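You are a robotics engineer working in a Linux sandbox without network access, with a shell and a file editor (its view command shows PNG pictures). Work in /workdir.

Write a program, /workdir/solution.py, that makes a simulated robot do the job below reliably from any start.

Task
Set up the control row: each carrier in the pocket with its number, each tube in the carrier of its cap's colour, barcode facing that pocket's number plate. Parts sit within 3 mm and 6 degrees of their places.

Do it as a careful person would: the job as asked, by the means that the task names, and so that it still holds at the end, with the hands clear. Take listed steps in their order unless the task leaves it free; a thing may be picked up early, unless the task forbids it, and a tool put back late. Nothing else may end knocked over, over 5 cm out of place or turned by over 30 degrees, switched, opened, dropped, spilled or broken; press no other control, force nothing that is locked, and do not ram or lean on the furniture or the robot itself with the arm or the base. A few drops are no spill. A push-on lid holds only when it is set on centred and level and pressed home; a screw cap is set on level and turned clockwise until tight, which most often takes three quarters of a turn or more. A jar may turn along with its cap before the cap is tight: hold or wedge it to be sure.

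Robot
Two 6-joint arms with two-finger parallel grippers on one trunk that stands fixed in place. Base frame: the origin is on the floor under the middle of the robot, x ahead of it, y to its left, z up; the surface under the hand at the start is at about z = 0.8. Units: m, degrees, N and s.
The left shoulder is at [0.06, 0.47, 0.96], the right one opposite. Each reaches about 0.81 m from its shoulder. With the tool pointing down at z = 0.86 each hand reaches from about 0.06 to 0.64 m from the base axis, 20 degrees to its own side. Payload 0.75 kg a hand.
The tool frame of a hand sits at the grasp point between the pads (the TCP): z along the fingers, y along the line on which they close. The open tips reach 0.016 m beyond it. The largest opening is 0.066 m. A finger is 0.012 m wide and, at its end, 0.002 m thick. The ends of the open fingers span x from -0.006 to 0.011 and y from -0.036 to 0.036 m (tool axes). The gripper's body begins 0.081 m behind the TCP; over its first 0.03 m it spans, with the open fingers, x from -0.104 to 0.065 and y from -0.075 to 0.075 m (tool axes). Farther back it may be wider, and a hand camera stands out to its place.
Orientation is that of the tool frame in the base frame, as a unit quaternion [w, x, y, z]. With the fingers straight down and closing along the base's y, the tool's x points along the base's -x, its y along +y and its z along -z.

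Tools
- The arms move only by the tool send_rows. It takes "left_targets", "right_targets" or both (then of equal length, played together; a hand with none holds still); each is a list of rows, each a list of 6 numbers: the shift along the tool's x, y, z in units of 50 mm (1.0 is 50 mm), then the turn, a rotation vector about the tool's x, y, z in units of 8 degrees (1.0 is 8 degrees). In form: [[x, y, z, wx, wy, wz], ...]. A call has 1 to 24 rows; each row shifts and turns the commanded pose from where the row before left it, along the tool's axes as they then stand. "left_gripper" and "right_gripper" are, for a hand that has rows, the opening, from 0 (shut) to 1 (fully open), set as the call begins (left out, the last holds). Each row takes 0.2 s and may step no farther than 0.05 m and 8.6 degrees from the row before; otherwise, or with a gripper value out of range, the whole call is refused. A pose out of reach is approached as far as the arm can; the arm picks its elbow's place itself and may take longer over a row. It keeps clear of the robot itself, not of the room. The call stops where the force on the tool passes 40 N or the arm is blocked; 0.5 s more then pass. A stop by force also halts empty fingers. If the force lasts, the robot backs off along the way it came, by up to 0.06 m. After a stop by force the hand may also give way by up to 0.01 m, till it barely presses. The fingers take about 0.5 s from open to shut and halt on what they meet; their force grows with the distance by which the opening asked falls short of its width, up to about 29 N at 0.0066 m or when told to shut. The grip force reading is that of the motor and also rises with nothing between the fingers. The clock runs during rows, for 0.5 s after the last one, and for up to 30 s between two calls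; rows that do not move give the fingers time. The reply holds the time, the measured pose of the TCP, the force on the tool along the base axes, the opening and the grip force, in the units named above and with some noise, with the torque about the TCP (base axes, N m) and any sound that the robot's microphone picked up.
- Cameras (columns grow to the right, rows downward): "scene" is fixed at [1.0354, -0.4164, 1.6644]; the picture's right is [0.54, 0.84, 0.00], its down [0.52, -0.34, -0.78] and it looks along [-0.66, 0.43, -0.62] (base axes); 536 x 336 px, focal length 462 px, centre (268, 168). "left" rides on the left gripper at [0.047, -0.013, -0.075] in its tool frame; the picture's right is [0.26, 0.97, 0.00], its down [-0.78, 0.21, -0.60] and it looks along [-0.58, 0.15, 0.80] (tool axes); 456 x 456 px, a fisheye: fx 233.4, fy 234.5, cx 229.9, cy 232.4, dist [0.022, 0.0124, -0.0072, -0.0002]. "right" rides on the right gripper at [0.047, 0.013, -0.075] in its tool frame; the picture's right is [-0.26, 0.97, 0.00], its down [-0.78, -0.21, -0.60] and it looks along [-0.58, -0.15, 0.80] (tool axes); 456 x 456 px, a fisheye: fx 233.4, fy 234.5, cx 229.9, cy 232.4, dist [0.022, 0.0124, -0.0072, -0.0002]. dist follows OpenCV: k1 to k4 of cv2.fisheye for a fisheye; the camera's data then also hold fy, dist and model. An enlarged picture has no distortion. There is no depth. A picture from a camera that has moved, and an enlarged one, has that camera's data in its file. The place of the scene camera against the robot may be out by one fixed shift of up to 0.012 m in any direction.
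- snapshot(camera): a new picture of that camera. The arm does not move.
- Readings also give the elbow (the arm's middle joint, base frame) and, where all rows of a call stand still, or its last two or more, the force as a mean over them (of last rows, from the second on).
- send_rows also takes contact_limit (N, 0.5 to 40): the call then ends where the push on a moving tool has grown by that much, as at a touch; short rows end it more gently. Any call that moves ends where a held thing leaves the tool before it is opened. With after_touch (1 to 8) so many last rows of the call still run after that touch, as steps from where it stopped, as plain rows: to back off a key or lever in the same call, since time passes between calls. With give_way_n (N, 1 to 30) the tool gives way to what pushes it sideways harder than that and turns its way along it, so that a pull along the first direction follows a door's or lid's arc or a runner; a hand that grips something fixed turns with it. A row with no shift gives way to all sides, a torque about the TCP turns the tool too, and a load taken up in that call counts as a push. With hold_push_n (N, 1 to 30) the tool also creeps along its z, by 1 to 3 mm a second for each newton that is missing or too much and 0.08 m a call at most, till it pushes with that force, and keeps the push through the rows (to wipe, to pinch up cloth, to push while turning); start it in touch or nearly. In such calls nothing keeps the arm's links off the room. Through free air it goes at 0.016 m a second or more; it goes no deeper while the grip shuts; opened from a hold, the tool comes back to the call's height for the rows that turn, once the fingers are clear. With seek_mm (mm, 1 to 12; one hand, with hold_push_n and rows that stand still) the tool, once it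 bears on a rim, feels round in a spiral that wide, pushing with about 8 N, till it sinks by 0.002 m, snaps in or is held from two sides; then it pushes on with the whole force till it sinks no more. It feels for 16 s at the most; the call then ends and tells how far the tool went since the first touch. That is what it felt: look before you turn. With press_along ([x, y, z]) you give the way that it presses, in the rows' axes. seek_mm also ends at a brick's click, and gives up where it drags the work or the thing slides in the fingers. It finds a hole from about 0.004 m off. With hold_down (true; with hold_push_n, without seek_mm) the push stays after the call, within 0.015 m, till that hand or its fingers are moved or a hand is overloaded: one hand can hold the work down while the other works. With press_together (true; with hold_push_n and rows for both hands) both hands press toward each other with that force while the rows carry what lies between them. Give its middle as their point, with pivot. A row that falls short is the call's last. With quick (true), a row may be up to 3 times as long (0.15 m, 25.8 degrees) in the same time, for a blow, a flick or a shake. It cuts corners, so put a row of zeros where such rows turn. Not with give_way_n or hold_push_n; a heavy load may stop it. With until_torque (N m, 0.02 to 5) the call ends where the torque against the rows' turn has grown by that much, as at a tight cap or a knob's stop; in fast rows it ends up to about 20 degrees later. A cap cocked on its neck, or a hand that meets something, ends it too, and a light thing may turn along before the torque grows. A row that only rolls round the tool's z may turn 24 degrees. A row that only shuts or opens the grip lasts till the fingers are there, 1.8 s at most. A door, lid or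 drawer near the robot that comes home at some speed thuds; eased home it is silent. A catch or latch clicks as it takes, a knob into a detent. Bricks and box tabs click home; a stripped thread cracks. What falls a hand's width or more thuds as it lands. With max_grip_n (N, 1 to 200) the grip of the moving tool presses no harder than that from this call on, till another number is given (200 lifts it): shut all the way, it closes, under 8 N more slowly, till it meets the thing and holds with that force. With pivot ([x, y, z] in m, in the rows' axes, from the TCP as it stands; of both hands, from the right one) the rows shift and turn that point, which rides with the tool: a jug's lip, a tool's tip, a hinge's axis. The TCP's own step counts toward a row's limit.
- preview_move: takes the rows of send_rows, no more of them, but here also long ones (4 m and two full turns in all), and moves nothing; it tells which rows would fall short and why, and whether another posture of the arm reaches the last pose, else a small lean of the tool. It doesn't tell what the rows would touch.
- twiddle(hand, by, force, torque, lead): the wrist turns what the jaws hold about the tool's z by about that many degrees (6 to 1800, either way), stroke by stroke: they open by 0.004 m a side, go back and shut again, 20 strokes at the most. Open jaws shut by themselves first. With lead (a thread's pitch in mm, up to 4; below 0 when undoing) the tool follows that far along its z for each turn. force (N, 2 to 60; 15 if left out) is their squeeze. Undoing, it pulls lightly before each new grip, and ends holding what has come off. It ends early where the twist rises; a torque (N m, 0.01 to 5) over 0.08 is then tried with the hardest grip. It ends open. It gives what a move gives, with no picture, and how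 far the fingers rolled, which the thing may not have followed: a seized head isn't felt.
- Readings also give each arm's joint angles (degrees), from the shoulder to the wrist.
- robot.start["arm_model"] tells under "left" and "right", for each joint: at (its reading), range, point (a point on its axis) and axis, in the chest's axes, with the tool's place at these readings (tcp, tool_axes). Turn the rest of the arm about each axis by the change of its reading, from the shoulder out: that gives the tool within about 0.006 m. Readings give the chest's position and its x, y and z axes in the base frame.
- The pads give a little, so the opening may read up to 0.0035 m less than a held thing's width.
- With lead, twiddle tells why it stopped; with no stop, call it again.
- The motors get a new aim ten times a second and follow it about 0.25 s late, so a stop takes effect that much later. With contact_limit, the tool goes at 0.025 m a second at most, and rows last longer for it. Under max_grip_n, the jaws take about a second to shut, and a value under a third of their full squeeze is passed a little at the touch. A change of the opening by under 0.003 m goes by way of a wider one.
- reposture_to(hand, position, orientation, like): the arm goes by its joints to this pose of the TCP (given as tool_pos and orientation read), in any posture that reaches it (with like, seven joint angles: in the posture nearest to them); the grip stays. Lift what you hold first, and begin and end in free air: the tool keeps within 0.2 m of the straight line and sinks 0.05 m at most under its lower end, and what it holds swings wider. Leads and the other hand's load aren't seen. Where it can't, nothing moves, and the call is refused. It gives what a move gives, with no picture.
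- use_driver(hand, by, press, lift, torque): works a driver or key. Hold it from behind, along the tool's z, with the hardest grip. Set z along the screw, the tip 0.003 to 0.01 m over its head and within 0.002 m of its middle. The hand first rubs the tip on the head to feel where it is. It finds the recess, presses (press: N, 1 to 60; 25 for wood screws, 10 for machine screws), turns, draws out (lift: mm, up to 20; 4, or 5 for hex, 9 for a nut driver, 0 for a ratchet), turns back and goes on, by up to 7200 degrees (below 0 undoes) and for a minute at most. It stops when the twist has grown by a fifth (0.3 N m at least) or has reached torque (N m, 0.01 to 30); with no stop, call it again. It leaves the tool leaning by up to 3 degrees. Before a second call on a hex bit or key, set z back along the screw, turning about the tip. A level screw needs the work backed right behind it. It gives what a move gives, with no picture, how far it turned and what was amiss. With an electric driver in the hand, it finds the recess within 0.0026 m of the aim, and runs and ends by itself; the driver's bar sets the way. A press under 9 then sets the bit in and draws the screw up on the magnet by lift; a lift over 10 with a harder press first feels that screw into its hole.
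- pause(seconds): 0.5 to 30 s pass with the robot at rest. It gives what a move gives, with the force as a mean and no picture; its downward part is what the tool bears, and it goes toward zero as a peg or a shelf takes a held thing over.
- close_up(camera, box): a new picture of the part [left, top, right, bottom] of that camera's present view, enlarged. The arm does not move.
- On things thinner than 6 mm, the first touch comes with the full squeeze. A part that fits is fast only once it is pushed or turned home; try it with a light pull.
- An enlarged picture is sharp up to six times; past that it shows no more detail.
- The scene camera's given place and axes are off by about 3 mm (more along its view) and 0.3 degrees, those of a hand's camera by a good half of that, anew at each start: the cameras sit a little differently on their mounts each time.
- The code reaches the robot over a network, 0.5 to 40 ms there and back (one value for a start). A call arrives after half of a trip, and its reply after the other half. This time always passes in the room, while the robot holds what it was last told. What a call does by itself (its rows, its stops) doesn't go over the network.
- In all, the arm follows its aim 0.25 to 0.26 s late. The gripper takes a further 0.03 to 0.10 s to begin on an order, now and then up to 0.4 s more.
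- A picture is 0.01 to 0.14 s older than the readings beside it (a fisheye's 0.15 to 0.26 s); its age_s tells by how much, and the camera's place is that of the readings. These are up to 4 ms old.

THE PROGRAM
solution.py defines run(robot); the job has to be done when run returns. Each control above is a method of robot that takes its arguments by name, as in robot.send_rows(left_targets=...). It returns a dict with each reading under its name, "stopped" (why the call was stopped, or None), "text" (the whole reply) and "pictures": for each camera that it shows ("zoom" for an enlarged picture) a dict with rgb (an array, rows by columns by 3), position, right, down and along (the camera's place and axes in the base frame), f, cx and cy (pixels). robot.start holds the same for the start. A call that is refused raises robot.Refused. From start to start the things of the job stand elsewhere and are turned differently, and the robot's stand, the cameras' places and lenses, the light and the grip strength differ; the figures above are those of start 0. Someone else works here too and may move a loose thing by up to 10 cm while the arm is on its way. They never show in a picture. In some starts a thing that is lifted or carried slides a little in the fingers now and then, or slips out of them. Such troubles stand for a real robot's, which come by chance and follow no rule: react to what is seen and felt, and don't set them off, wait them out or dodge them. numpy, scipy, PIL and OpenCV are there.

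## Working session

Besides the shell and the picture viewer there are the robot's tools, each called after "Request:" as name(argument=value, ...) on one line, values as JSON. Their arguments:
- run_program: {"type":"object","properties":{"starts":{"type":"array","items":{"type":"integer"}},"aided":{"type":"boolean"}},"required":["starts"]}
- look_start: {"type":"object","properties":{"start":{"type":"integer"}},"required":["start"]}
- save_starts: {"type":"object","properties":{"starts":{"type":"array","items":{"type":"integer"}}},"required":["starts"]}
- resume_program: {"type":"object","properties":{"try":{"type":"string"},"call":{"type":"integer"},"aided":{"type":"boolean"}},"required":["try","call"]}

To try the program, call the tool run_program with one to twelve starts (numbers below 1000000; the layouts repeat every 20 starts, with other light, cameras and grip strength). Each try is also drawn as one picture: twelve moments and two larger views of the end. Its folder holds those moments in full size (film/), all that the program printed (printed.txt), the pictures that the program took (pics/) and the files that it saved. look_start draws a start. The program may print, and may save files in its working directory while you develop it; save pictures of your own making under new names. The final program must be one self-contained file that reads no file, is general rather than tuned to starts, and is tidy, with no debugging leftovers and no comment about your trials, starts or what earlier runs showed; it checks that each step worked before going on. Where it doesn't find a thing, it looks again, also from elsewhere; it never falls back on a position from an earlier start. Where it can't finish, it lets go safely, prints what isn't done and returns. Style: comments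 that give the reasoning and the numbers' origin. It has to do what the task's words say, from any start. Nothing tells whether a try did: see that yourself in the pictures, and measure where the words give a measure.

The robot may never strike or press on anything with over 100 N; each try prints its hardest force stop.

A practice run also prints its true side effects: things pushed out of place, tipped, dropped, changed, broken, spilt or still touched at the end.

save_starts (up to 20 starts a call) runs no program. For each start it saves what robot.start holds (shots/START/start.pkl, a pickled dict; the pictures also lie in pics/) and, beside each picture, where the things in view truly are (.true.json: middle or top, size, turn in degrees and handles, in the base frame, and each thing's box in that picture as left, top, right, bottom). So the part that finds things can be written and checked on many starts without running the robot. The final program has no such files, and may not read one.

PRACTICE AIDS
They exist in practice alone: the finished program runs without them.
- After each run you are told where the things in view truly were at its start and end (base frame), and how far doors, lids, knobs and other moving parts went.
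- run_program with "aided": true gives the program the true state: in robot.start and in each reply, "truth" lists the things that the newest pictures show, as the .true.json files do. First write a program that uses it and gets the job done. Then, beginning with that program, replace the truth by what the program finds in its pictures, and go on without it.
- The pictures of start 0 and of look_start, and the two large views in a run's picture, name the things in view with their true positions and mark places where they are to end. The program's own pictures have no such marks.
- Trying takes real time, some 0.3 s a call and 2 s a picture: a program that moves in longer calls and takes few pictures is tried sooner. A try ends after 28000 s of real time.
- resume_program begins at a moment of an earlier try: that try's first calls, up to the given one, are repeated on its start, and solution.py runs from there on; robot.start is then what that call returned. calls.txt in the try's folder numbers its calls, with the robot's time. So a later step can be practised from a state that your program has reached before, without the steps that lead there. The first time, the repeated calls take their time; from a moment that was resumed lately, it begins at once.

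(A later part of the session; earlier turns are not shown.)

```bash
cd /workdir && sed -n 1,520p solution.py
```

```text
"""Set up the control row: carriers into their pockets, tubes into their carriers, barcodes to the plates.

The arms' readings are off by millimetres and degrees, and the pockets leave half a millimetre. So the
program fits models of the parts to the edges in its pictures, learns each arm's errors from these
fits, and looks again before and after everything that it does.

Lengths are in mm, angles in degrees and poses are 4x4 matrices. Unless a name says otherwise, they are
given in the row's frame: on the table under pocket 3, x from the number plates to the pockets, z up.
"""
import itertools

import cv2
import numpy as np
from scipy.linalg import block_diag
from scipy.spatial import ConvexHull
from scipy.spatial.transform import Rotation

UP = np.array([0.0, 0.0, 1.0])
TABLE = 800.0           # the table's height in the base frame, as the task gives it


class Trouble(Exception):
    """A step did not work out; the hand is to be made safe and the step thought over."""


# ---------------------------------------------------------------- small geometry

def unit(v):
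    return v / (np.linalg.norm(v, axis=-1, keepdims=True) + 1e-12)


def turn(vector):
    """Rotation matrix of a rotation vector in degrees."""
    return Rotation.from_rotvec(np.radians(vector)).as_matrix()


def turn_of(matrix):
    return np.degrees(Rotation.from_matrix(matrix).as_rotvec())


def pose(rotation=np.eye(3), position=(0, 0, 0)):
    result = np.eye(4)
    result[:3, :3], result[:3, 3] = rotation, position
    return result


def given_pose(axes, position_m):
    """A pose from the robot's rounded axes and its position in metres."""
    return pose(Rotation.from_matrix(np.array(axes, float).T).as_matrix(), 1000 * np.asarray(position_m, float))


def apply(frame, points):
    return np.asarray(points, float) @ frame[:3, :3].T + frame[:3, 3]


def motion(step, centre):
    """The rigid motion that turns by step[3:] about centre and then shifts by step[:3]."""
    rotation = turn(step[3:])
    return pose(rotation, centre - rotation @ centre + step[:3])


def lever(offset):
    """Matrix that turns a small shift and turn at one point into those at a point offset from it."""
    result = np.eye(6)
    result[:3, 3:] = np.radians(np.cross(np.eye(3), offset)).T
    return result


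def gap(start, end):
    """Shift and turn that lead from one pose to another."""
    return np.r_[end[:3, 3] - start[:3, 3], turn_of(end[:3, :3] @ start[:3, :3].T)]


def moved(frame, step):
    return motion(np.asarray(step, float), frame[:3, 3]) @ frame


def raised(frame, height):
    return moved(frame, [0, 0, height, 0, 0, 0])


def wrap(angle):
    return (angle + 180.0) % 360.0 - 180.0


def bearing(vector):
    return np.degrees(np.arctan2(vector[1], vector[0]))


def outward(angles):
    """Level unit vectors with these bearings."""
    angles = np.radians(angles)
    return np.stack([np.cos(angles), np.sin(angles), 0 * angles], -1)


def angle_between(first, second):
    return np.degrees(np.arccos(np.clip((unit(first) * unit(second)).sum(-1), -1, 1)))


def aligning(axis, goal):
    """The least rotation that turns one direction into another."""
    return turn(unit(np.cross(axis, goal)) * angle_between(axis, goal))


def tool_axes(heading, tilt):
    """Fingers down, leaning by tilt towards heading; the jaws' line stays level."""
    return turn([0, 0, heading]) @ turn([0, 180 - tilt, 0])


def heading_of(tool):
    return wrap(bearing(tool[:3, 1]) - 90)


def way_lengths(poses):
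    """The distance along a list of poses; a degree counts as 4 mm."""
    shifts = np.linalg.norm(np.diff(poses[:, :3, 3], axis=0), axis=1)
    turns = np.linalg.norm(turn_of(poses[1:, :3, :3] @ poses[:-1, :3, :3].transpose(0, 2, 1)), axis=1)
    return np.r_[0, np.cumsum(np.maximum(shifts, 4 * turns) + 1e-9)]


def paced(poses, pace):
    """The same way in steps of pace mm at the most, eased in and out."""
    lengths = way_lengths(poses)
    count = int(1.3 * lengths[-1] / pace) + 1
    shares = np.arange(1, count + 1) / count
    shares -= 0.3 * np.sin(2 * np.pi * shares) / (2 * np.pi)
    places = np.interp(shares * lengths[-1], lengths, np.arange(len(poses)))
    return [moved(poses[k], (place - k) * gap(poses[k], poses[k + 1]))
            for place, k in zip(places, np.minimum(places.astype(int), len(poses) - 2))]


# ---------------------------------------------------------------- the parts, measured in close-ups

COLOURS = ("red", "yellow", "green", "blue", "grey")      # numbers 1 to 5, on bands and plates alike

# Colour mixes in which a feature is brighter than what surrounds it, even under violet light.
MIXES = {"red": (1, -.6, -.4), "yellow": (.5, .5, -1), "green": (-.6, 1, -.4), "blue": (-1, .6, .4),
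         "grey": (-.3, -.5, -.2), "dark": (-.4, -.3, -.3), "white": (.15, .7, .15), "hole": (0, -.7, -.3),
         "any": (.3, .5, .2), "amber": (.8, .8, -1.6)}
MIX_NAMES = list(MIXES)
EITHER_WAY = MIX_NAMES.index("any")     # from this mix on, a feature may be darker as well
HUES = {"red": 8, "yellow": -80, "green": -147, "blue": 125}      # angles of (log red/green, log blue/green)

POCKETS = dict(zip(COLOURS, [(12, 116), (3, 58), (0, 0), (3, -58), (12, -116)]))
CUPS = (-66, -22, 22, 66)       # along the rack
PLATE_X = -44.0         # a number plate's middle, from its pocket's
POCKET_FLOOR = 4.3      # heights over the table
POCKET_RIM = 14.0
RACK_FLOOR = 5.0
# What stands fixed round the row, as from and to x, from and to y, and height: the table, the row's plate, the
# conveyor and the frame's side rail; then the frame's post, which is too tall to pass over. The robot's own deck
# is given in the base frame.
PLATE = (-62, 45, -150, 150, 4.6)
FURNITURE = [(-900, 900, -900, 900, 0), PLATE, (64, 600, -900, 0, 110), (85, 600, 0, 125, 110),
             (205, 600, 170, 205, 160)]
POST = (76, 106, 233, 266, 900)
FRONT_EDGE = -225.0
DECK = (-300, 178, -620, 620, 832)
WORK_AREA = [(-250, 75), (-620, 300)]       # the table between its front edge and the conveyor


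class Part:
    """A round part; its frame stands at the middle of its foot with z along its axis.

    rims:   circles that show as edges: radius, height, the normals of the two faces that meet there
            (0 outward, 90 up), whether it is an outline or a painted edge, the colour mix, and the way
            (again 0 outward, 90 up) in which that mix falls.
    walls:  cylinder walls whose two outlines show: radius, from and to height, colour mix.
    solids: hollow cylinders that hide what is behind them: inner and outer radius, from and to height.
    """
    rims = walls = solids = ()
    GRIP_HEIGHT = WIDTH = HEIGHT = 0.0      # the width is that at the top
    SPARE_GRIPS = ()                        # other heights to take it at when it has fallen

    def __init__(self, colour, frame, seat=None):
        self.colour, self.frame = colour, frame
        self.count = self.support = 0       # how many of its edges the last picture should show, and the share found
        self.seat = seat                    # the pocket, cup or carrier that it stands in
        self.steady = False                 # whether it stands in a seat or on the table, which fixes its height

    @property
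    def foot(self):
        return self.frame[:3, 3]

    @property
    def axis(self):
        return self.frame[:3, 2]

    @property
    def lean(self):
        return angle_between(self.axis, UP)

    @property
    def fallen(self):
        return self.lean > 9        # a seat lets a tube lean by half as much

    @property
    def inverted(self):
        return self.lean > 135

    @property
    def girth(self):
        """Its greatest width."""
        return 2 * max(solid[1] for solid in self.solids)

    @property
    def floor(self):
        """Where the foot of a part rests that is seated in this one."""
        return self.foot + self.FLOOR * UP

    @property
    def top(self):
        return max(pillar[3] for pillar in self.pillars())

    @property
    def bottom(self):
        return apply(self.frame, self.skin())[:, 2].min()

    @property
    def grip_point(self):
        return self.foot + self.GRIP_HEIGHT * self.axis

    @property
    def shows(self):
        return self.count >= 18 and self.support > 0.5

    @property
    def evidence(self):
        return self.count * (self.support - 0.55)

    def __str__(self):
        return f"{self.colour or 'unread'} {type(self).__name__.lower()}"

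    def skin(self):
        """Points all over the part, in its own frame."""
        return np.vstack([outward(np.arange(0, 360, 45)) * radius + UP * height for _, radius, low, high in self.solids
                          for height in np.linspace(low, high, int((high - low) / 15) + 2)])

    def pillars(self):
        """Upright cylinders that cover the part, each as x, y, radius and top."""
        slant = np.sin(np.radians(self.lean))
        discs = [(self.foot + height * self.axis, radius) for _, radius, low, high in self.solids
                 for height in np.linspace(high, low, int((high - low) * slant / 8) + 1 + self.inverted)]
        return [(x, y, radius, z + radius * slant) for (x, y, z), radius in discs]

    def edges(self, eye):
        """Rows of point, tangent, falling direction and mix for the edges that face the eye."""
        eye = apply(np.linalg.inv(self.frame), eye)
        rows = self.local_edges(eye)
        rotation = self.frame[:3, :3].T
        return np.c_[apply(self.frame, rows[:, :3]), rows[:, 3:6] @ rotation, rows[:, 6:9] @ rotation, rows[:, 9]]

    def local_edges(self, eye):
        rows = []
        for radius, height, first, second, outline, mix, falls in self.rims:
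            out = outward(np.linspace(0, 360, int(radius * 1.2 + 16), endpoint=False))
            points = out * radius + UP * height
            sight = unit(eye - points)
            one, two, fall = (out * np.cos(a) + UP * np.sin(a) for a in np.radians([first, second, falls]))
            one, two = (one * sight).sum(1), (two * sight).sum(1)
            shows = one * two < 0 if outline else np.minimum(one, two) > 0.15
            rows.append(edge_rows(points, np.cross(UP, out), fall, mix)[shows])
        distance = np.hypot(*eye[:2])
        for radius, low, high, mix in self.walls:
            if distance > 0.25 * abs(eye[2] - high) + radius:
                for side in (-1, 1):
                    out = outward(bearing(eye) + side * np.degrees(np.arccos(radius / distance)))
                    heights = np.linspace(low, high, int((high - low) / 2.5) + 2)
                    rows.append(edge_rows(out * radius + UP * heights[:, None], UP, out, mix))
        return np.vstack(rows)


def edge_rows(points, tangent, fall, mix):
    ones = np.ones((len(points), 1))
    return np.c_[points, ones * tangent, ones * fall, ones * MIX_NAMES.index(mix)]


class Pocket(Part):
    """A black ring with a chamfered bore, and its number plate."""
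    FLOOR, RIM = POCKET_FLOOR, POCKET_RIM
    WIDTH, HEIGHT = 52.0, RIM
    rims = [(25.9, POCKET_RIM, 0, 90, True, "dark", 0), (25.9, POCKET_FLOOR, 0, 90, False, "dark", 0),
            (19.55, POCKET_FLOOR, 180, 90, False, "dark", 180), (20.8, POCKET_RIM, 150, 90, True, "dark", 180),
            (19.55, 11.4, 150, 180, True, "dark", 180)]
    solids = [(19.5, 26, 0, 10), (21.5, 26, 10, 14.3)]

    def local_edges(self, eye):
        signs = np.array([(1, 1, 0), (-1, 1, 0), (-1, -1, 0), (1, -1, 0), (1, 1, 0)])
        corners = signs * [13.85, 21.85, 0] + [PLATE_X, 0, PLATE[4]]
        shares = np.array([.07, .17, .27, .73, .83, .93])[:, None]      # the digit nearly touches the middle
        rows = [super().local_edges(eye)]
        for start, end in zip(corners, corners[1:]):
            along = unit(end - start)
            rows.append(edge_rows(start + (end - start) * shares, along, np.cross(along, UP), self.colour))
        return np.vstack(rows)


class Cup(Part):
    """One of the rack's steel cups. Its edges are too faint to fit, but it hides things and is in the way."""
    FLOOR, RIM = RACK_FLOOR, 30.6
    WIDTH, HEIGHT = 24.8, RIM
    solids = [(7.9, 12.4, 0, RIM), (0, 26, 0, FLOOR)]        # with its share of the rack's base

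    def __init__(self, place):
        super().__init__("rack", pose(position=(*place[:2], 0)))


class Carrier(Part):
    """A white body with a wider foot, a coloured band and a bore. Its colour is None till the band is read."""
    GRIP_HEIGHT, WIDTH, HEIGHT, WAIST = 35.0, 32.6, 46.0, 32.6
    SPARE_GRIPS = (23.0,)
    FLOOR, RIM = 18.0, 46.0
    BEST_TILT = 12.0
    solids = [(8.7, 16.3, 16, 46), (0, 19, 0, 16)]

    @property
    def rims(self):
        top = [(16.27, 45.4, 0, 90, True, "white", 0), (8.85, 45.7, 90, 90, False, "hole", 0)]
        band = [(16.27, 42.7, 0, 0, False, self.colour, 90), (16.27, 28.15, 0, 0, False, self.colour, -90)]
        bottom = [(18.8, 0.3, 0, 0, False, "white", -90)]       # the foot is white only where it lies in the light
        if self.inverted:       # then its top is in the shade, and its sole is a bright disc
            top, bottom = [], [(18.25, 0, -90, -90, False, "white", 0)]
        return top + (band if self.colour else []) + (bottom if self.fallen else [])

    @property
    def walls(self):
        band = [(16.27, 30, 41, self.colour)] if self.colour in COLOURS[:4] else []
        return band + ([(16.27, 18, 27, "any"), (18.8, 2, 14, "any")] if self.fallen else [])


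class Tube(Part):
    """A glass tube with a coloured cap and an amber liquid. Its frame's x points through its label's middle."""
    GRIP_HEIGHT, WIDTH, HEIGHT, WAIST = 73.0, 16.5, 80.0, 13.0
    SPARE_GRIPS = (50.0, 32.0, 14.0)
    BEST_TILT = 26.0
    RADIUS, LIQUID = 6.5, 5.5
    LOW, HIGH = 30.8, 62.8      # the label's ends; its other measures are angles from its middle
    SIDES, BARS, TEXT = (-72.0, 72.0), (-51.8, 25.9), (33.0, 58.0)
    solids = [(0, 8.25, 65, 77), (0, 7.4, 77, 79), (0, RADIUS, 30, 65), (0, 5.9, RADIUS, 30), (0, 3, 0, RADIUS)]

    def __init__(self, colour, frame, seat=None, read=False):
        super().__init__(colour, frame, seat)
        self.read = read        # whether the frame's x is measured, and not just a guess

    @property
    def swivel(self):
        """The turn that makes the barcode face the number plate."""
        return wrap(180 - bearing(self.frame[:3, 0]))

    @property
    def rims(self):
        return [(7.4, 79.7, 30, 90, True, self.colour, 45), (8.17, 64.9, 0, -90, True, self.colour, -45)]

    @property
    def liquid(self):
        """The liquid's mix. A fallen tube may lie on the yellow plate, which is yellower still."""
        return "amber" if self.fallen else "yellow"

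    @property
    def walls(self):
        liquid = [] if self.seat else [(self.LIQUID, 7, 29, self.liquid)]       # a seat shades it
        return [(8.25, 66.5, 77.5, self.colour), *liquid]

    def local_edges(self, eye):
        """With the liquid's round bottom and, once its place is known, the label's lower end."""
        if self.seat:
            return super().local_edges(eye)
        centre = self.RADIUS * UP
        sight = unit(eye - centre)
        down = turn(sight * np.linspace(105, 255, 13)[:, None]) @ unit(UP - sight * sight[2])
        angles = np.linspace(-65, 65, 20)
        out = outward(angles[(abs(wrap(angles - bearing(eye))) < 55) & self.read])
        return np.vstack([super().local_edges(eye),
                          edge_rows(centre + self.LIQUID * down, np.cross(sight, down), down, self.liquid),
                          edge_rows(out * self.RADIUS + UP * self.LOW, np.cross(UP, out), UP, "yellow")])


class Label(Tube):
    """A tube with the sides of its label and of the bars on it, which only a close-up shows."""

    def local_edges(self, eye):
        rows = [super().local_edges(eye)]
        heights = np.linspace(self.LOW + 3.5, self.HIGH - 2.5, 30)[:, None]
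        for angles, mix, every in ((self.BARS, "dark", 1), (self.SIDES, "any", 3)):
            for angle, side in zip(angles, (-1, 1)):
                if abs(wrap(angle - bearing(eye))) < 62:      # farther round, the label is seen too flatly
                    out = outward(angle)
                    rows.append(edge_rows(out * self.RADIUS + UP * heights[::every], UP, side * np.cross(UP, out), mix))
        return np.vstack(rows)


# ---------------------------------------------------------------- the hand, measured in pictures of it

FULL_OPENING = 66.0
GRIP = np.array([2.5, 0.0, 8.0])        # the middle of the pads, in the tool frame

# One finger's hull in the tool frame, as sections: z, from and to x, and from and to y beyond the half opening.
FINGER = [(15.5, -2.4, 7.5, 0, 2.4), (-32, -19.5, 17, 4.7, 23), (-45, -24, 32, 6, 26), (-58, -24, 31, 7, 27),
          (-80, -20, 20, 8, 27)]


def finger_corners(opening, side):
    return np.array([[x, side * (opening / 2 + y), z]
                     for z, x0, x1, y0, y1 in FINGER for x in (x0, x1) for y in (y0, y1)])


def box_points(low, high, pitch=12.0):
    sides = [np.linspace(a, b, int((b - a) / pitch) + 2) for a, b in zip(low, high)]
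    points = np.array(list(itertools.product(*sides)))
    return points[((points == low) | (points == high)).any(1)]


def hand_points(opening, camera):
    """Points on the fingers, their rail, the camera, the bracket across from it and the wrist, in the tool frame."""
    points = [box_points((-32, -76, -100), (32, 76, -81)), box_points(camera - 18, camera + 18),
              box_points((-106, -30, -125), (-32, 30, -92), 16.0), box_points((-36, -36, -200), (36, 36, -100), 40.0)]
    for side in (-1, 1):
        sections = finger_corners(opening, side).reshape(-1, 4, 3)
        points += [np.linspace(a, b, count).reshape(-1, 3) for a, b, count in zip(sections, sections[1:], (9, 3, 3, 3))]
    return np.vstack(points)


class Fingers(Part):
    """The outlines of the fingers' last 36 mm as the hand's camera sees them; the frame is the tool's."""

    def __init__(self, frame, opening):
        super().__init__(None, frame)
        self.opening = opening

    def local_edges(self, eye):
        rows = []
        for side in (-1, 1):
            tip, root = finger_corners(self.opening, side).reshape(-1, 4, 3)[:2]
            for corner, fall in ((0, [-1, 0, 0]), (3, [0, side, 0])):
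                along = root[corner] - tip[corner]
                points = tip[corner] + np.linspace(0.04, 0.75, 14)[:, None] * along
                rows.append(edge_rows(points, unit(along), fall, "dark"))
            end = tip[0] + np.linspace(0.2, 0.8, 6)[:, None] * (tip[2] - tip[0])
            rows.append(edge_rows(end, [1, 0, 0], UP, "dark"))
        return np.vstack(rows)



# ---------------------------------------------------------------- pictures

FIXED = np.eye(6) * 1e-8        # the doubt of a camera that is not to move in a fit


class View:
    """A picture with its camera. For a hand's camera, tool is the TCP's pose, which moves with it."""

    def __init__(self, picture, tool=None, opening=0.0):
        self.rgb = np.asarray(picture["rgb"], np.float32)
        self.frame = given_pose([picture["right"], picture["down"], picture["along"]], picture["position"])
        self.focal = np.array([picture["f"], picture.get("fy", picture["f"])])
        self.centre = np.array([picture["cx"], picture["cy"]])
        self.dist = picture["dist"] if picture.get("model") == "fisheye" else None
        self.size = np.array(self.rgb.shape[1::-1])
        self.tool, self.opening = tool, opening

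    @property
    def eye(self):
        return self.frame[:3, 3]

    @property
    def anchor(self):
        """The pose that the camera's errors are counted at."""
        return self.frame if self.tool is None else self.tool

    def shift(self, change):
        self.frame = change @ self.frame
        if self.tool is not None:
            self.tool = change @ self.tool

    def project(self, points):
        local = (points - self.eye) @ self.frame[:3, :3]
        if self.dist is None:
            return self.centre + self.focal * local[..., :2] / np.maximum(local[..., 2:], 1.0)
        radius = np.hypot(local[..., :1], local[..., 1:2]) + 1e-9
        angle = np.arctan2(radius, local[..., 2:])
        bend = np.polyval([*self.dist[::-1], 1], np.minimum(angle, 1.5) ** 2)
        return self.centre + self.focal * local[..., :2] * angle * bend / radius

    def inside(self, pixels, margin=3):
        result = ((pixels >= margin) & (pixels <= self.size - 1 - margin)).all(-1)
        if self.dist is not None:           # the fisheye's corners are black beyond 64 degrees
            result &= np.linalg.norm((pixels - self.centre) / self.focal, axis=-1) < 1.13
        return result

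    def enlarged(self, robot, camera, points):
        """A close-up of these points from the same place, or None if too few of them are in the picture."""
        pixels = self.project(points)
        pixels = pixels[self.inside(pixels)]
        if len(pixels) < len(points) / 2:
            return None
        middle = (pixels.min(0) + pixels.max(0)) / 2
        half = np.maximum(np.ptp(pixels, axis=0) / 2, self.size / 12)       # it is sharp up to six times
        box = np.r_[np.maximum(middle - half, 0), np.minimum(middle + half, self.size)]
        view = View(robot.close_up(camera=camera, box=box.tolist())["pictures"]["zoom"], self.tool, self.opening)
        view.frame = self.frame
        return view

    def sample(self, pixels, image=None):
        flat = np.asarray(pixels, np.float32).reshape(-1, 2)
        padded = np.resize(flat, (len(flat) // 256 + 1, 256, 2))      # remap wants a picture's shape
        values = cv2.remap(self.rgb if image is None else image, padded, None, cv2.INTER_LINEAR,
                           borderMode=cv2.BORDER_REPLICATE)
        return values.reshape(-1, *values.shape[2:])[:len(flat)].reshape(pixels.shape[:-1] + values.shape[2:])

    def hidden(self, points, parts, owners=None, margin=1.0, fingers=True):
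        """Which points lie behind a part or a finger. A part hides its own points with a negative margin."""
        result = np.zeros(len(points), bool)
        for index, part in enumerate(parts):
            start, end = (apply(np.linalg.inv(part.frame), p) for p in (points, self.eye))
            ray = end - start
            grow = margin if owners is None else np.where(owners == index, -0.6, margin)
            rise = np.where(abs(ray[:, 2]) < 1e-6, 1e-6, ray[:, 2])
            nearest = -(start[:, :2] * ray[:, :2]).sum(1) / ((ray[:, :2] ** 2).sum(1) + 1e-9)
            for inner, outer, low, high in part.solids:
                # The ray is at this solid's height from a to b: how far from the axis is it there, and at its nearest?
```

Request:
run_program(starts=[2000,2001,2002,2003], aided=false)

```text
start 2000: the program ran to its end; ended at 564 s after 451 calls; force stops 0; side effects: none; picture: runs/030_start2000/film.png
truly, at the start (base frame, m): red banded carrier middle [0.265, 0.175, 0.823], turned -127.0 degrees; yellow banded carrier middle [0.332, 0.175, 0.823], turned 11.0 degrees; green banded carrier middle [0.345, 0.098, 0.823], turned -117.0 degrees; blue banded carrier middle [0.358, 0.021, 0.823], turned 151.0 degrees; grey banded carrier middle [0.436, 0.216, 0.823], turned 11.0 degrees; red capped control tube middle [0.305, -0.078, 0.845], turned -40.0 degrees; yellow capped control tube middle [0.305, -0.166, 0.845], turned -125.0 degrees; green capped control tube middle [0.305, -0.034, 0.845], turned -80.0 degrees; blue capped control tube middle [0.305, -0.122, 0.845], turned -155.0 degrees; far left drawer middle [0.378, -0.006, 0.626], slid to 0.0 (shut 0.0, open 0.36)
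truly, at the end (base frame, m): red banded carrier middle [0.468, 0.136, 0.828], turned -116.0 degrees; yellow banded carrier middle [0.459, 0.078, 0.828], turned -2.0 degrees; green banded carrier middle [0.456, 0.02, 0.828], turned -105.0 degrees; blue banded carrier middle [0.459, -0.038, 0.828], turned 171.0 degrees; grey banded carrier middle [0.467, -0.097, 0.828], turned -16.0 degrees; red capped control tube middle [0.469, 0.136, 0.863], turned -89.0 degrees; yellow capped control tube middle [0.459, 0.078, 0.863], turned -89.0 degrees; green capped control tube middle [0.457, 0.019, 0.863], turned -91.0 degrees; blue capped control tube middle [0.46, -0.038, 0.863], turned -91.0 degrees; flat-top tube carrier middle [0.559, -0.546, 0.913], turned -65.0 degrees; sample tube middle [0.61, -0.539, 0.946], turned -30.0 degrees; funnel-mouth tube carrier middle [0.61, -0.539, 0.913], turned -80.0 degrees
truly, parts that move: far left drawer slides from 0 (shut) to 360 (open) mm: 0 at the start, 0 to 0 on the way, 0 at the end; middle left drawer slides from 0 (shut) to 360 (open) mm: 0 at the start, 0 to 0 on the way, 0 at the end
Trouble: the yellow carrier has slid in the fingers.
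The control row is set up.

start 2001: the program ran to its end; ended at 462 s after 345 calls; force stops 0; side effects: none; picture: runs/030_start2001/film.png
truly, at the start (base frame, m): red banded carrier middle [0.356, 0.022, 0.823], turned 85.0 degrees; yellow banded carrier middle [0.343, 0.256, 0.823], turned 84.0 degrees; green banded carrier middle [0.361, -0.092, 0.823], turned 119.0 degrees; blue banded carrier middle [0.48, 0.24, 0.823], turned -71.0 degrees; grey banded carrier middle [0.357, 0.192, 0.823], turned -33.0 degrees; red capped control tube middle [0.305, -0.078, 0.845], turned -40.0 degrees; yellow capped control tube middle [0.305, -0.166, 0.845], turned -125.0 degrees; green capped control tube middle [0.305, -0.034, 0.845], turned -80.0 degrees; blue capped control tube middle [0.305, -0.122, 0.845], turned -155.0 degrees; far left drawer middle [0.378, -0.006, 0.626], slid to 0.0 (shut 0.0, open 0.36)
truly, at the end (base frame, m): red banded carrier middle [0.468, 0.135, 0.828], turned 96.0 degrees; yellow banded carrier middle [0.458, 0.077, 0.828], turned 64.0 degrees; green banded carrier middle [0.456, 0.021, 0.828], turned 86.0 degrees; blue banded carrier middle [0.458, -0.039, 0.828], turned -73.0 degrees; grey banded carrier middle [0.468, -0.095, 0.828], turned -58.0 degrees; red capped control tube middle [0.468, 0.135, 0.863], turned -90.0 degrees; yellow capped control tube middle [0.458, 0.076, 0.863], turned -89.0 degrees; green capped control tube middle [0.456, 0.022, 0.863], turned -91.0 degrees; blue capped control tube middle [0.458, -0.039, 0.863], turned -90.0 degrees; flat-top tube carrier middle [0.559, -0.546, 0.913], turned -65.0 degrees; sample tube middle [0.61, -0.539, 0.946], turned -30.0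 degrees; funnel-mouth tube carrier middle [0.61, -0.539, 0.913], turned -80.0 degrees
truly, parts that move: far left drawer slides from 0 (shut) to 360 (open) mm: 0 at the start, 0 to 0 on the way, 0 at the end; middle left drawer slides from 0 (shut) to 360 (open) mm: 0 at the start, 0 to 0 on the way, 0 at the end
The control row is set up.

start 2002: the program ran to its end; ended at 387 s after 326 calls; force stops 0; side effects: none; picture: runs/030_start2002/film.png
truly, at the start (base frame, m): red banded carrier middle [0.321, 0.108, 0.823], turned 48.0 degrees; yellow banded carrier middle [0.381, 0.274, 0.823], turned 130.0 degrees; green banded carrier middle [0.38, 0.196, 0.823], turned 97.0 degrees; blue banded carrier middle [0.512, 0.322, 0.823], turned -157.0 degrees; grey banded carrier middle [0.49, 0.259, 0.823], turned -99.0 degrees; red capped control tube middle [0.355, -0.028, 0.845], turned -40.0 degrees; yellow capped control tube middle [0.355, -0.116, 0.845], turned -125.0 degrees; green capped control tube middle [0.355, 0.016, 0.845], turned -80.0 degrees; blue capped control tube middle [0.355, -0.072, 0.845], turned -155.0 degrees
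truly, at the end (base frame, m): red banded carrier middle [0.518, 0.185, 0.828], turned 65.0 degrees; yellow banded carrier middle [0.509, 0.127, 0.828], turned 104.0 degrees; green banded carrier middle [0.504, 0.069, 0.828], turned 92.0 degrees; blue banded carrier middle [0.509, 0.011, 0.828], turned -179.0 degrees; grey banded carrier middle [0.517, -0.047, 0.828], turned -98.0 degrees; red capped control tube middle [0.518, 0.184, 0.863], turned -90.0 degrees; yellow capped control tube middle [0.509, 0.127, 0.863], turned -92.0 degrees; green capped control tube middle [0.504, 0.069, 0.863], turned -91.0 degrees; blue capped control tube middle [0.509, 0.011, 0.863], turned -90.0 degrees; flat-top tube carrier middle [0.609, -0.496, 0.913], turned -65.0 degrees; sample tube middle [0.66, -0.489, 0.946], turned -30.0 degrees; funnel-mouth tube carrier middle [0.66, -0.489, 0.913], turned -80.0 degrees
truly, parts that move: far left drawer slides from 0 (shut) to 360 (open) mm: 0 at the start, 0 to 0 on the way, 0 at the end; middle left drawer slides from 0 (shut) to 360 (open) mm: 0 at the start, 0 to 0 on the way, 0 at the end
The control row is set up.

start 2003: the program ran to its end; ended at 422 s after 339 calls; force stops 0; side effects: none; picture: runs/030_start2003/film.png
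truly, at the start (base frame, m): red banded carrier middle [0.339, 0.081, 0.823], turned -82.0 degrees; yellow banded carrier middle [0.458, 0.236, 0.823], turned 101.0 degrees; green banded carrier middle [0.38, 0.236, 0.823], turned 71.0 degrees; blue banded carrier middle [0.359, 0.009, 0.823], turned 42.0 degrees; grey banded carrier middle [0.39, -0.144, 0.823], turned -9.0 degrees; red capped control tube middle [0.305, -0.078, 0.845], turned -40.0 degrees; yellow capped control tube middle [0.305, -0.166, 0.845], turned -125.0 degrees; green capped control tube middle [0.305, -0.034, 0.845], turned -80.0 degrees; blue capped control tube middle [0.305, -0.122, 0.845], turned -155.0 degrees
truly, at the end (base frame, m): red banded carrier middle [0.468, 0.135, 0.828], turned -120.0 degrees; yellow banded carrier middle [0.459, 0.077, 0.828], turned 89.0 degrees; green banded carrier middle [0.455, 0.021, 0.828], turned 63.0 degrees; blue banded carrier middle [0.457, -0.039, 0.828], turned -4.0 degrees; grey banded carrier middle [0.467, -0.096, 0.828], turned -30.0 degrees; red capped control tube middle [0.468, 0.134, 0.863], turned -90.0 degrees; yellow capped control tube middle [0.459, 0.078, 0.863], turned -89.0 degrees; green capped control tube middle [0.455, 0.021, 0.863], turned -90.0 degrees; blue capped control tube middle [0.457, -0.039, 0.863], turned -91.0 degrees; flat-top tube carrier middle [0.559, -0.546, 0.913], turned -65.0 degrees; sample tube middle [0.61, -0.539, 0.946], turned -30.0 degrees; funnel-mouth tube carrier middle [0.61, -0.539, 0.913], turned -80.0 degrees
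truly, parts that move: middle left drawer slides from 0 (shut) to 360 (open) mm: 0 at the start, 0 to 0 on the way, 0 at the end; far left drawer slides from 0 (shut) to 360 (open) mm: 0 at the start, 0 to 0 on the way, 0 at the end
Trouble: the red carrier is not where it was.
The control row is set up.
```

```bash
cd /workdir && sed -n 520,900p solution.py
```

```text
                # The ray is at this solid's height from a to b: how far from the axis is it there, and at its nearest?
                levels = [(height - start[:, 2]) / rise for height in (low - grow, high + grow)]
                a, b = np.sort(np.clip(levels, 0, 1), 0)
                shares = np.array([a, b, np.clip(nearest, a, b)])[..., None]
                reach = np.linalg.norm(start[:, :2] + ray[:, :2] * shares, axis=2)
                result |= (b > a) & (reach[2] < outer + grow) & (reach[:2].max(0) > inner - grow)
        if fingers and self.tool is not None:
            start, end = (apply(np.linalg.inv(self.tool), p) for p in (points, self.eye))
            for side in (-1, 1):
                planes = ConvexHull(finger_corners(self.opening, side)).equations
                depth = start @ planes[:, :3].T + planes[:, 3] - 1.5        # the camera's mount is known to 1.5 mm
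                rate = (end - start) @ planes[:, :3].T
                meets = -depth / np.where(abs(rate) < 1e-9, 1e-9, rate)
                enter = np.where(rate < 0, meets, 0).max(1, initial=0)
                result |= enter < np.where(rate >= 0, meets, 1).min(1, initial=1)
        return result


def edge_drop(difference, mixes):
    """How much each edge's mix falls, given the difference of the colours on its two sides."""
    drop = (difference * np.array(list(MIXES.values()), np.float32)[mixes]).sum(-1)
    return np.where(mixes >= EITHER_WAY, 0.6 * abs(drop), drop)


class Outline:
    """The edges of some parts that a view should show."""

    def __init__(self, view, parts, others=()):
        rows = [part.edges(view.eye) for part in parts]
        owner = np.repeat(np.arange(len(parts)), [len(r) for r in rows])
        rows = np.vstack(rows)
        keep = view.inside(view.project(rows[:, :3]))
        keep[keep] = ~view.hidden(rows[keep, :3], [*parts, *others], owner[keep])
        rows, self.owner = rows[keep], owner[keep]
        self.view, self.points, self.mix = view, rows[:, :3], rows[:, 9].astype(int)
        self.pixels = view.project(self.points)
        along = view.project(self.points + 0.1 * rows[:, 3:6]) - self.pixels
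        fall = view.project(self.points + 0.1 * rows[:, 6:9]) - self.pixels
        self.normal = unit(along[:, ::-1] * [1, -1])
        self.normal *= np.sign((self.normal * fall).sum(1, keepdims=True))

    def contrast(self, pixels, span, image=None):
        """How much each edge's mix falls across these pixels (leading axes are free)."""
        inner, outer = (self.view.sample(pixels + side * span * self.normal, image) for side in (-1, 1))
        return edge_drop(inner - outer, self.mix)

    def search(self, radius):
        """For each edge, how far along its normal the picture has it (pixels), and how strong it is there."""
        offsets = np.arange(-radius - 0.5, radius + 0.51, 0.5)
        drop = self.contrast(self.pixels + offsets[:, None, None] * self.normal, 0.9)
        peak = (drop[1:-1] >= drop[:-2]) & (drop[1:-1] > drop[2:])
        nearness = np.exp(-0.5 * (offsets[1:-1, None] / radius) ** 2)
        best = np.where(peak, drop[1:-1] * nearness, 0).argmax(0)
        each = np.arange(len(best))
        before, top, after = (drop[best + k, each] for k in range(3))
        fine = 0.25 * (before - after) / np.minimum(before - 2 * top + after, -1e-3)
        return offsets[best + 1] + np.clip(fine, -0.5, 0.5), np.where(peak[best, each], top, 0)


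def slack(sideways, up, lean, turn=0.01):
    """The covariance of a part's shift and turn, counted at its grip point."""
    return np.diag([sideways, sideways, up, lean, lean, turn]) ** 2


def rough_align(view, parts, doubt, others=()):
    """Move the camera within its doubt (a covariance) to where the parts' edges meet the most contrast."""
    outline = Outline(view, parts, others)
    if len(outline.points) < 20:
        return
    random = np.random.default_rng(0)
    centre, mean, cover = view.anchor[:3, 3], np.zeros(6), doubt
    for span in (6.0, 4.5, 3.5, 2.5, 2.0):
        image = cv2.GaussianBlur(view.rgb, (0, 0), span / 2.5)
        steps = random.multivariate_normal(mean, cover, 400)
        points = (outline.points - centre - steps[:, None, :3]) @ turn(steps[:, 3:]) + centre
        score = np.tanh(outline.contrast(view.project(points), span / 1.5, image) / 50).sum(1)
        best = steps[np.argsort(2 * (steps @ np.linalg.inv(doubt) * steps).sum(1) - score)[:30]]
        mean, cover = best.mean(0), 1.5 * np.cov(best.T) + 0.08 ** 2 * doubt
    view.shift(motion(mean, centre))


def rough_place(view, part, doubt, others):
    """The same search for one part, before a known camera."""
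    arm = lever(view.anchor[:3, 3] - part.grip_point)
    before = view.frame
    rough_align(view, [part], arm @ doubt @ arm.T, others)
    change = before @ np.linalg.inv(view.frame)
    view.shift(change)
    part.frame = change @ part.frame


def refine(view, parts, doubt, free, others=(), radii=(5, 3, 2, 1.5), prior=None):
    """Fit the camera and the free parts to the picture's edges, by robust least squares.

    doubt:  the covariance of the view's anchor about prior (about where it stands if left out).
    free:   for each part that may move, its slack.
    others: parts that only hide.
    Leaves in each part the share of its edges that were found; returns the anchor's new covariance.
    """
    movers = [part for part in parts if part in free]
    belief = block_diag(np.linalg.inv(doubt), *(np.linalg.inv(free[part]) for part in movers))
    total = np.zeros(len(belief))
    total[:6] = gap(view.anchor if prior is None else prior, view.anchor)
    normal_matrix = belief
    for part in parts:
        part.count = part.support = 0
    for radius in radii:
        outline = Outline(view, parts, others)
        if len(outline.points) < 8:
            break
        offset, strength = outline.search(radius)
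        points, centre = outline.points, view.anchor[:3, 3]
        slope = np.stack([((view.project(points + 0.05 * e) - outline.pixels) * outline.normal).sum(1) / 0.05
                          for e in np.eye(3)], 1)
        pivots = [part.grip_point for part in movers]
        blocks = [-np.c_[slope, np.radians(np.cross(points - centre, slope))]]
        for part, pivot in zip(movers, pivots):
            own = (outline.owner == parts.index(part))[:, None]
            blocks.append(np.c_[slope, np.radians(np.cross(points - pivot, slope))] * own)
        jacobian = np.hstack(blocks)
        trust = np.clip((strength - 5) / 25, 0, 1) / 0.6 ** 2         # a clear edge is good to 0.6 pixels
        step = np.zeros(len(belief))
        for scale in np.geomspace(radius, max(0.45, radius / 5), 5):
            weight = trust / (1 + ((offset - jacobian @ step) / scale) ** 2) ** 2
            normal_matrix = jacobian.T @ (jacobian * weight[:, None]) + belief
            step = np.linalg.solve(normal_matrix, jacobian.T @ (weight * offset) - belief @ total)
        total += step
        for k, (part, pivot) in enumerate(zip(movers, pivots), 1):
            part.frame = motion(step[6 * k:6 * k + 6], pivot) @ part.frame
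        view.shift(motion(step[:6], centre))
        found = (abs(offset - jacobian @ step) < 0.6 * radius) & (strength > 8)
        for index, part in enumerate(parts):
            own = outline.owner == index
            part.count, part.support = own.sum(), found[own].sum() / max(own.sum(), 1)
    return np.linalg.inv(normal_matrix)[:6, :6]


def refind(view, part, doubt, others):
    """Fit one part before a known camera: where it was and, unless it is plainly there, by ever wider searches.

    Tells whether it shows. If not, its frame stays as it was.
    """
    start, trials = part.frame, []
    for width in (0, 1, 2.5):
        part.frame = start
        if width:
            rough_place(view, part, width ** 2 * doubt, others)
        refine(view, [part], FIXED, {part: max(width, 1) ** 2 * doubt}, others)
        trials.append((part.count * (part.support - 0.4) - width, part.count, part.support, part.frame))
        if part.support > 0.9:
            break
    _, part.count, part.support, frame = max(trials, key=lambda trial: trial[0])
    part.frame = frame if part.shows else start
    return part.shows


# ---------------------------------------------------------------- finding things

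def plan_view(view, height, area, pitch):
    """The picture redrawn on a level plane as if from above, and that plane's points. Unseen ones are black."""
    xs, ys = np.meshgrid(np.arange(*area[0], pitch), np.arange(*area[1], pitch), indexing="ij")
    grid = np.dstack([xs, ys, np.full(xs.shape, height)])
    pixels = view.project(grid)
    return view.sample(pixels) * view.inside(pixels)[..., None], grid


def ring_mean(image, inner, outer, pitch, sector=None):
    """The mean over a ring round each point, or over one of the ring's eight sectors."""
    steps = np.arange(-int(outer / pitch), int(outer / pitch) + 1) * pitch
    x, y = np.meshgrid(steps, steps)
    kernel = (np.hypot(x, y) >= inner) & (np.hypot(x, y) <= outer)
    if sector is not None:
        kernel &= abs(wrap(bearing([x, y]) - 45 * sector)) <= 22.5
    return cv2.filter2D(image, -1, (kernel / kernel.sum()).astype(np.float32))


def tint(rgb, colour):
    """How much of that colour there is, whatever the brightness."""
    return (rgb @ np.float32(MIXES[colour])) / (rgb.max(-1) + 25)


def colour_name(ratios):
    """The colour of some pixels, given as ratios to white; None if it is not plain."""
    red, green, blue = np.log(ratios).T
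    hues = (red - green) + 1j * (blue - green)
    hue = hues[np.argsort(-abs(hues))[:len(hues) // 2]].mean()       # digits and blur only make it paler
    if abs(hue - 0.08j) < 0.28:         # the grey is a little blue
        return "grey"
    name = min(HUES, key=lambda colour: abs(wrap(np.angle(hue, deg=True) - HUES[colour])))
    return name if abs(hue) > 0.45 else None


def best_layout(marks, grid, yaws):
    """The level pose at which some marks, each a score map and a place in that pose, add up to the most."""
    pitch, best, layout = grid[1, 0, 0] - grid[0, 0, 0], -np.inf, None
    for yaw in yaws:
        shifts = [np.round(turn([0, 0, yaw])[:2, :2] @ place / pitch).astype(int) for _, place in marks]
        score = sum(np.roll(image, -shift, (0, 1)) for (image, _), shift in zip(marks, shifts))
        if score.max() > best:
            best, layout = score.max(), pose(turn([0, 0, yaw]), grid.reshape(-1, 3)[score.argmax()] * [1, 1, 0])
    return layout


def find_row(view, doubt, pockets):
    """Find the five black rings with their coloured plates.

    The view comes in the frame of the table under the robot, and is left in the row's frame. Returns
    the change from the one to the other, or None if the row does not show.
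    """
    pitch = 2.0
    rgb, grid = plan_view(view, 7.0, [(200, 800), (-400, 400)], pitch)
    light = np.log(rgb.mean(2) + 15)
    ring = np.clip(ring_mean(light, 0, 14, pitch) - ring_mean(light, 19, 26, pitch), 0, 0.7)
    marks = [(ring, POCKETS[colour]) for colour in COLOURS]
    marks += [(2.5 * np.clip(ring_mean(tint(rgb, colour), 0, 16, pitch), 0, 0.3), np.add(POCKETS[colour], [PLATE_X, 0]))
              for colour in COLOURS[:4]]
    change = np.linalg.inv(best_layout(marks, grid, range(-60, 61, 2)))      # the plates are on the robot's side
    view.shift(change)
    both, arm = np.kron(np.eye(2), change[:3, :3]), lever(view.anchor[:3, 3])
    doubt = both @ doubt @ both.T + arm @ np.diag([3, 3, 0, 0, 0, 1.5]) ** 2 @ arm.T      # the search's own steps
    before = view.frame
    rough_align(view, pockets, doubt)
    refine(view, pockets, doubt, {})
    if sum(pocket.support > 0.45 for pocket in pockets) < 3:
        return None
    return pose(turn(UP * gap(before, view.frame)[5])) @ change


def wall_colours(view, part, radius, heights, others):
    """The picture's colours on the side of a part that faces the camera."""
    facing = bearing(apply(np.linalg.inv(part.frame), view.eye))
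    arc = radius * outward(facing + np.linspace(-60, 60, 25))
    points = apply(part.frame, arc + heights[:, None, None] * UP).reshape(-1, 3)
    pixels = view.project(points)
    return view.sample(pixels)[view.inside(pixels) & ~view.hidden(points, [p for p in others if p is not part])]


def band_colour(view, carrier, others):
    """A carrier's colour, told against its own white; None where too little of the band shows."""
    sight = view.eye - carrier.foot - 35 * carrier.axis
    distance = np.linalg.norm(sight)
    slant = (np.linalg.norm(np.cross(sight, carrier.axis)) - 16.3) / distance
    band = wall_colours(view, carrier, 16.3, np.linspace(32, 39, 4), others)
    white = wall_colours(view, carrier, 16.3, np.linspace(18, 25, 4), others)
    pixels = 15 * slant * view.focal[0] / distance      # the band's height in the picture
    if pixels < 4.5 or min(len(band), len(white)) < 50:
        return None
    return colour_name((band + 8) / (np.percentile(white, 70, axis=0) + 8))


def cap_colour(view, tube):
    cap = apply(tube.frame, list(itertools.product((-3, 0, 3), (-3, 0, 3), (72, 75, 78))))
    return colour_name(view.sample(view.project(cap)) + 8)


def colour_of(view, part, others):
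    return band_colour(view, part, others) if isinstance(part, Carrier) else cap_colour(view, part)


def fits(view, part, others, least, level=True):
    """Slide a newly found part to where its edges are, and tell whether that share of them is there."""
    refine(view, [part], FIXED, {part: slack(4, 0.01, 0.01) if level else slack(4, 5, 3)}, others, radii=(6, 3, 1.5))
    return part.count >= 24 and part.support >= least


def peaks(score, grid, least, count):
    """The points of a plan view at which a score stands out the most."""
    tops = (score == cv2.dilate(score, np.ones((11, 11)))) & (score > least)
    return grid[tops][np.argsort(-score[tops])[:count]]


def spot_carriers(view, known):
    """Upright carriers, other than the known parts: from above each is a white ring round a dark hole."""
    pitch = 1.5
    rgb, grid = plan_view(view, 45.7, WORK_AREA, pitch)
    light = np.log(rgb[..., 1] + 15)
    sectors = np.sort([ring_mean(light, 10.5, 15, pitch, sector) for sector in range(8)], 0)
    score = sectors[2] - ring_mean(light, 0, 7, pitch)       # two sectors may be hidden
    found = []
    for top in peaks(score, grid, 0.35, 10):
        carrier = Carrier(None, pose(position=top * [1, 1, 0]))
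        near = [part for part in [*known, *found] if np.hypot(*(part.foot - top)[:2]) < 22]
        beside = max(PLATE[0] - top[0], abs(top[1]) - PLATE[3]) > 17      # else it may stand on the plate or a ring
        # Rings and digits can mimic two thirds of a carrier's edges.
        if not near and fits(view, carrier, known, 0.76, beside) and carrier.foot[2] > -3:
            carrier.colour = band_colour(view, carrier, known)
            found.append(carrier)
    return found


def poses_round(view, part, spot, height):
    """Guesses for a part whose side shows at a spot, that far from its foot, with their scores.

    Every direction of its axis is tried. A roll about the line of sight leaves the same edges in view, so
    they are worked out once for each slant.
    """
    sight, image, guesses = unit(view.eye - spot), cv2.GaussianBlur(view.rgb, (0, 0), 1.2), []
    rolls = turn(np.arange(0, 360, 8)[:, None] * sight).transpose(0, 2, 1)
    for slant in range(30, 151, 12):
        rotation = aligning(UP, sight) @ turn([0, slant, 0])
        part.frame = pose(rotation, spot - rotation @ [-0.4 * part.WIDTH, 0, height])
        rows = part.edges(view.eye)
        rows = rows[~view.hidden(rows[:, :3], [part], np.zeros(len(rows)), fingers=False)]
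        across = unit(np.cross(rows[:, 3:6], sight))
        across *= 2.5 * np.sign((across * rows[:, 6:9]).sum(1, keepdims=True))
        # Each guess slides along the line of sight till it rests about as high as the row's plate.
        lowest = ((apply(part.frame, part.skin()) - spot) @ rolls)[..., 2].min(1)
        spots = spot + sight * (3 - lowest - spot[2])[:, None] / sight[2]
        inner, outer = (view.sample(view.project((rows[:, :3] + side * across - spot) @ rolls + spots[:, None]), image)
                        for side in (-1, 1))
        scores = np.tanh(edge_drop(inner - outer, rows[:, 9].astype(int)) / 40).mean(1)
        if isinstance(part, Tube):      # it has few edges, so the liquid's colour counts as well
            liquid = apply(part.frame, np.linspace(6, 28, 6)[:, None] * UP)
            amber = tint(view.sample(view.project((liquid - spot) @ rolls + spots[:, None]), image), "yellow")
            scores += 0.4 * np.clip(amber / 0.15, 0, 1).mean(1)
        k = scores.argmax()
        guesses.append((scores[k], pose(rolls[k].T, spots[k]) @ pose(position=-spot) @ part.frame))
    return guesses


def poses_on_head(view):
    """Guesses for a carrier that stands upside down: from above it is a white disc."""
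    pitch = 2.0
    rgb, grid = plan_view(view, Carrier.HEIGHT, WORK_AREA, pitch)
    light = np.log(rgb[..., 1] + 15)
    steps = np.sort([ring_mean(light, 10, 16, pitch, k) - ring_mean(light, 21, 26, pitch, k) for k in range(8)], 0)
    return [pose(turn([180, 0, 0]), sole) for sole in peaks(steps[2], grid, 0.1, 4)]      # two sectors may be hidden


def spot_fallen(view, kind, colour, others):
    """A part that has left the hand and may now lie, lean or stand anywhere, if it shows.

    The search starts from spots of its colour. Grey is too like the table, so there it starts from the white.
    """
    pitch, patch = 2.0, np.array(list(itertools.product((-1, 0, 1), (-1, 0, 1), [0])))
    rgb, grid = plan_view(view, kind.WIDTH, WORK_AREA, pitch)
    image, size = (rgb[..., 1] / 255, 10) if colour == "grey" else (tint(rgb, colour), 6)
    spots = peaks(ring_mean(image, 0, size, pitch) - ring_mean(image, 2.3 * size, 3.3 * size, pitch), grid, 0.06, 60)
    spots = spots[view.inside(view.project(spots), 12) & ~view.hidden(spots, others)
                  & (np.linalg.norm(spots - view.eye, axis=1) < 1.3 * view.focal[0])]       # at least 0.77 pixels a mm
    if colour == "grey":
        spots, height = [spot + 5 * step for spot in spots[:6] for step in patch], 16.0
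    else:
        spots = [spot for spot in spots if colour_name(view.sample(view.project(spot + 3 * patch)) + 8) == colour][:12]
        height = kind.GRIP_HEIGHT
    guesses = [guess for spot in spots for guess in poses_round(view, kind(colour, None), spot, height)]
    frames = [frame for _, frame in sorted(guesses, key=lambda guess: -guess[0])[:8]]
    parts = [kind(colour, frame) for frame in frames + (poses_on_head(view) if kind is Carrier else [])]
    parts = [part for part in parts if refind(view, part, slack(2.5, 2.5, 5), others) and -4 < part.bottom < 55
             and colour_of(view, part, others) == colour and abs(unit(view.eye - part.grip_point) @ part.axis) < 0.9]
    best = max(parts, key=lambda part: part.evidence, default=None)
    return best if best and best.evidence > 14 else None        # more than plates and digits can mimic


def spot_seated(view, kind, seat, others):
    """The carrier or tube that stands in a seat, if one shows."""
    part, others = kind(None, pose(turn(180 * UP), seat.floor), seat), [seat, *others]
    part.colour = colour_of(view, part, others)
    plain = part.colour in (COLOURS if kind is Carrier else HUES)
    return part if plain and fits(view, part, others, 0.7) else None


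def spot_rack(view, others):
    """The tubes in the rack, found as coloured caps in a line; none if fewer than three are plain."""
    pitch = 1.5
    rgb, grid = plan_view(view, RACK_FLOOR + 72.5, WORK_AREA, pitch)        # the caps' middles
    spots = [cv2.GaussianBlur(image, (0, 0), 4.5 / pitch) - np.maximum(ring_mean(image, 14, 20, pitch), 0)
             for image in (tint(rgb, colour) for colour in HUES)]
    caps = np.sqrt(np.clip(np.max(spots, 0), 0, 1))
    rack = best_layout([(caps, (0, y)) for y in CUPS], grid, range(-90, 90, 2))
    tubes = [tube for y in CUPS if (tube := spot_seated(view, Tube, Cup(apply(rack, [0, y, 0])), others))]
    for tube in tubes:
        tube.seat = Cup(tube.foot)
    return tubes if len({tube.colour for tube in tubes}) == len(tubes) >= 3 else []



def find_print(view, tube, others):
    """Where the label's middle is, as an angle round the tube, and whether its print shows at all.

    Along the tube, the bars change the brightness by about 0.8 (as a logarithm) within 0.75 mm, the text by
```

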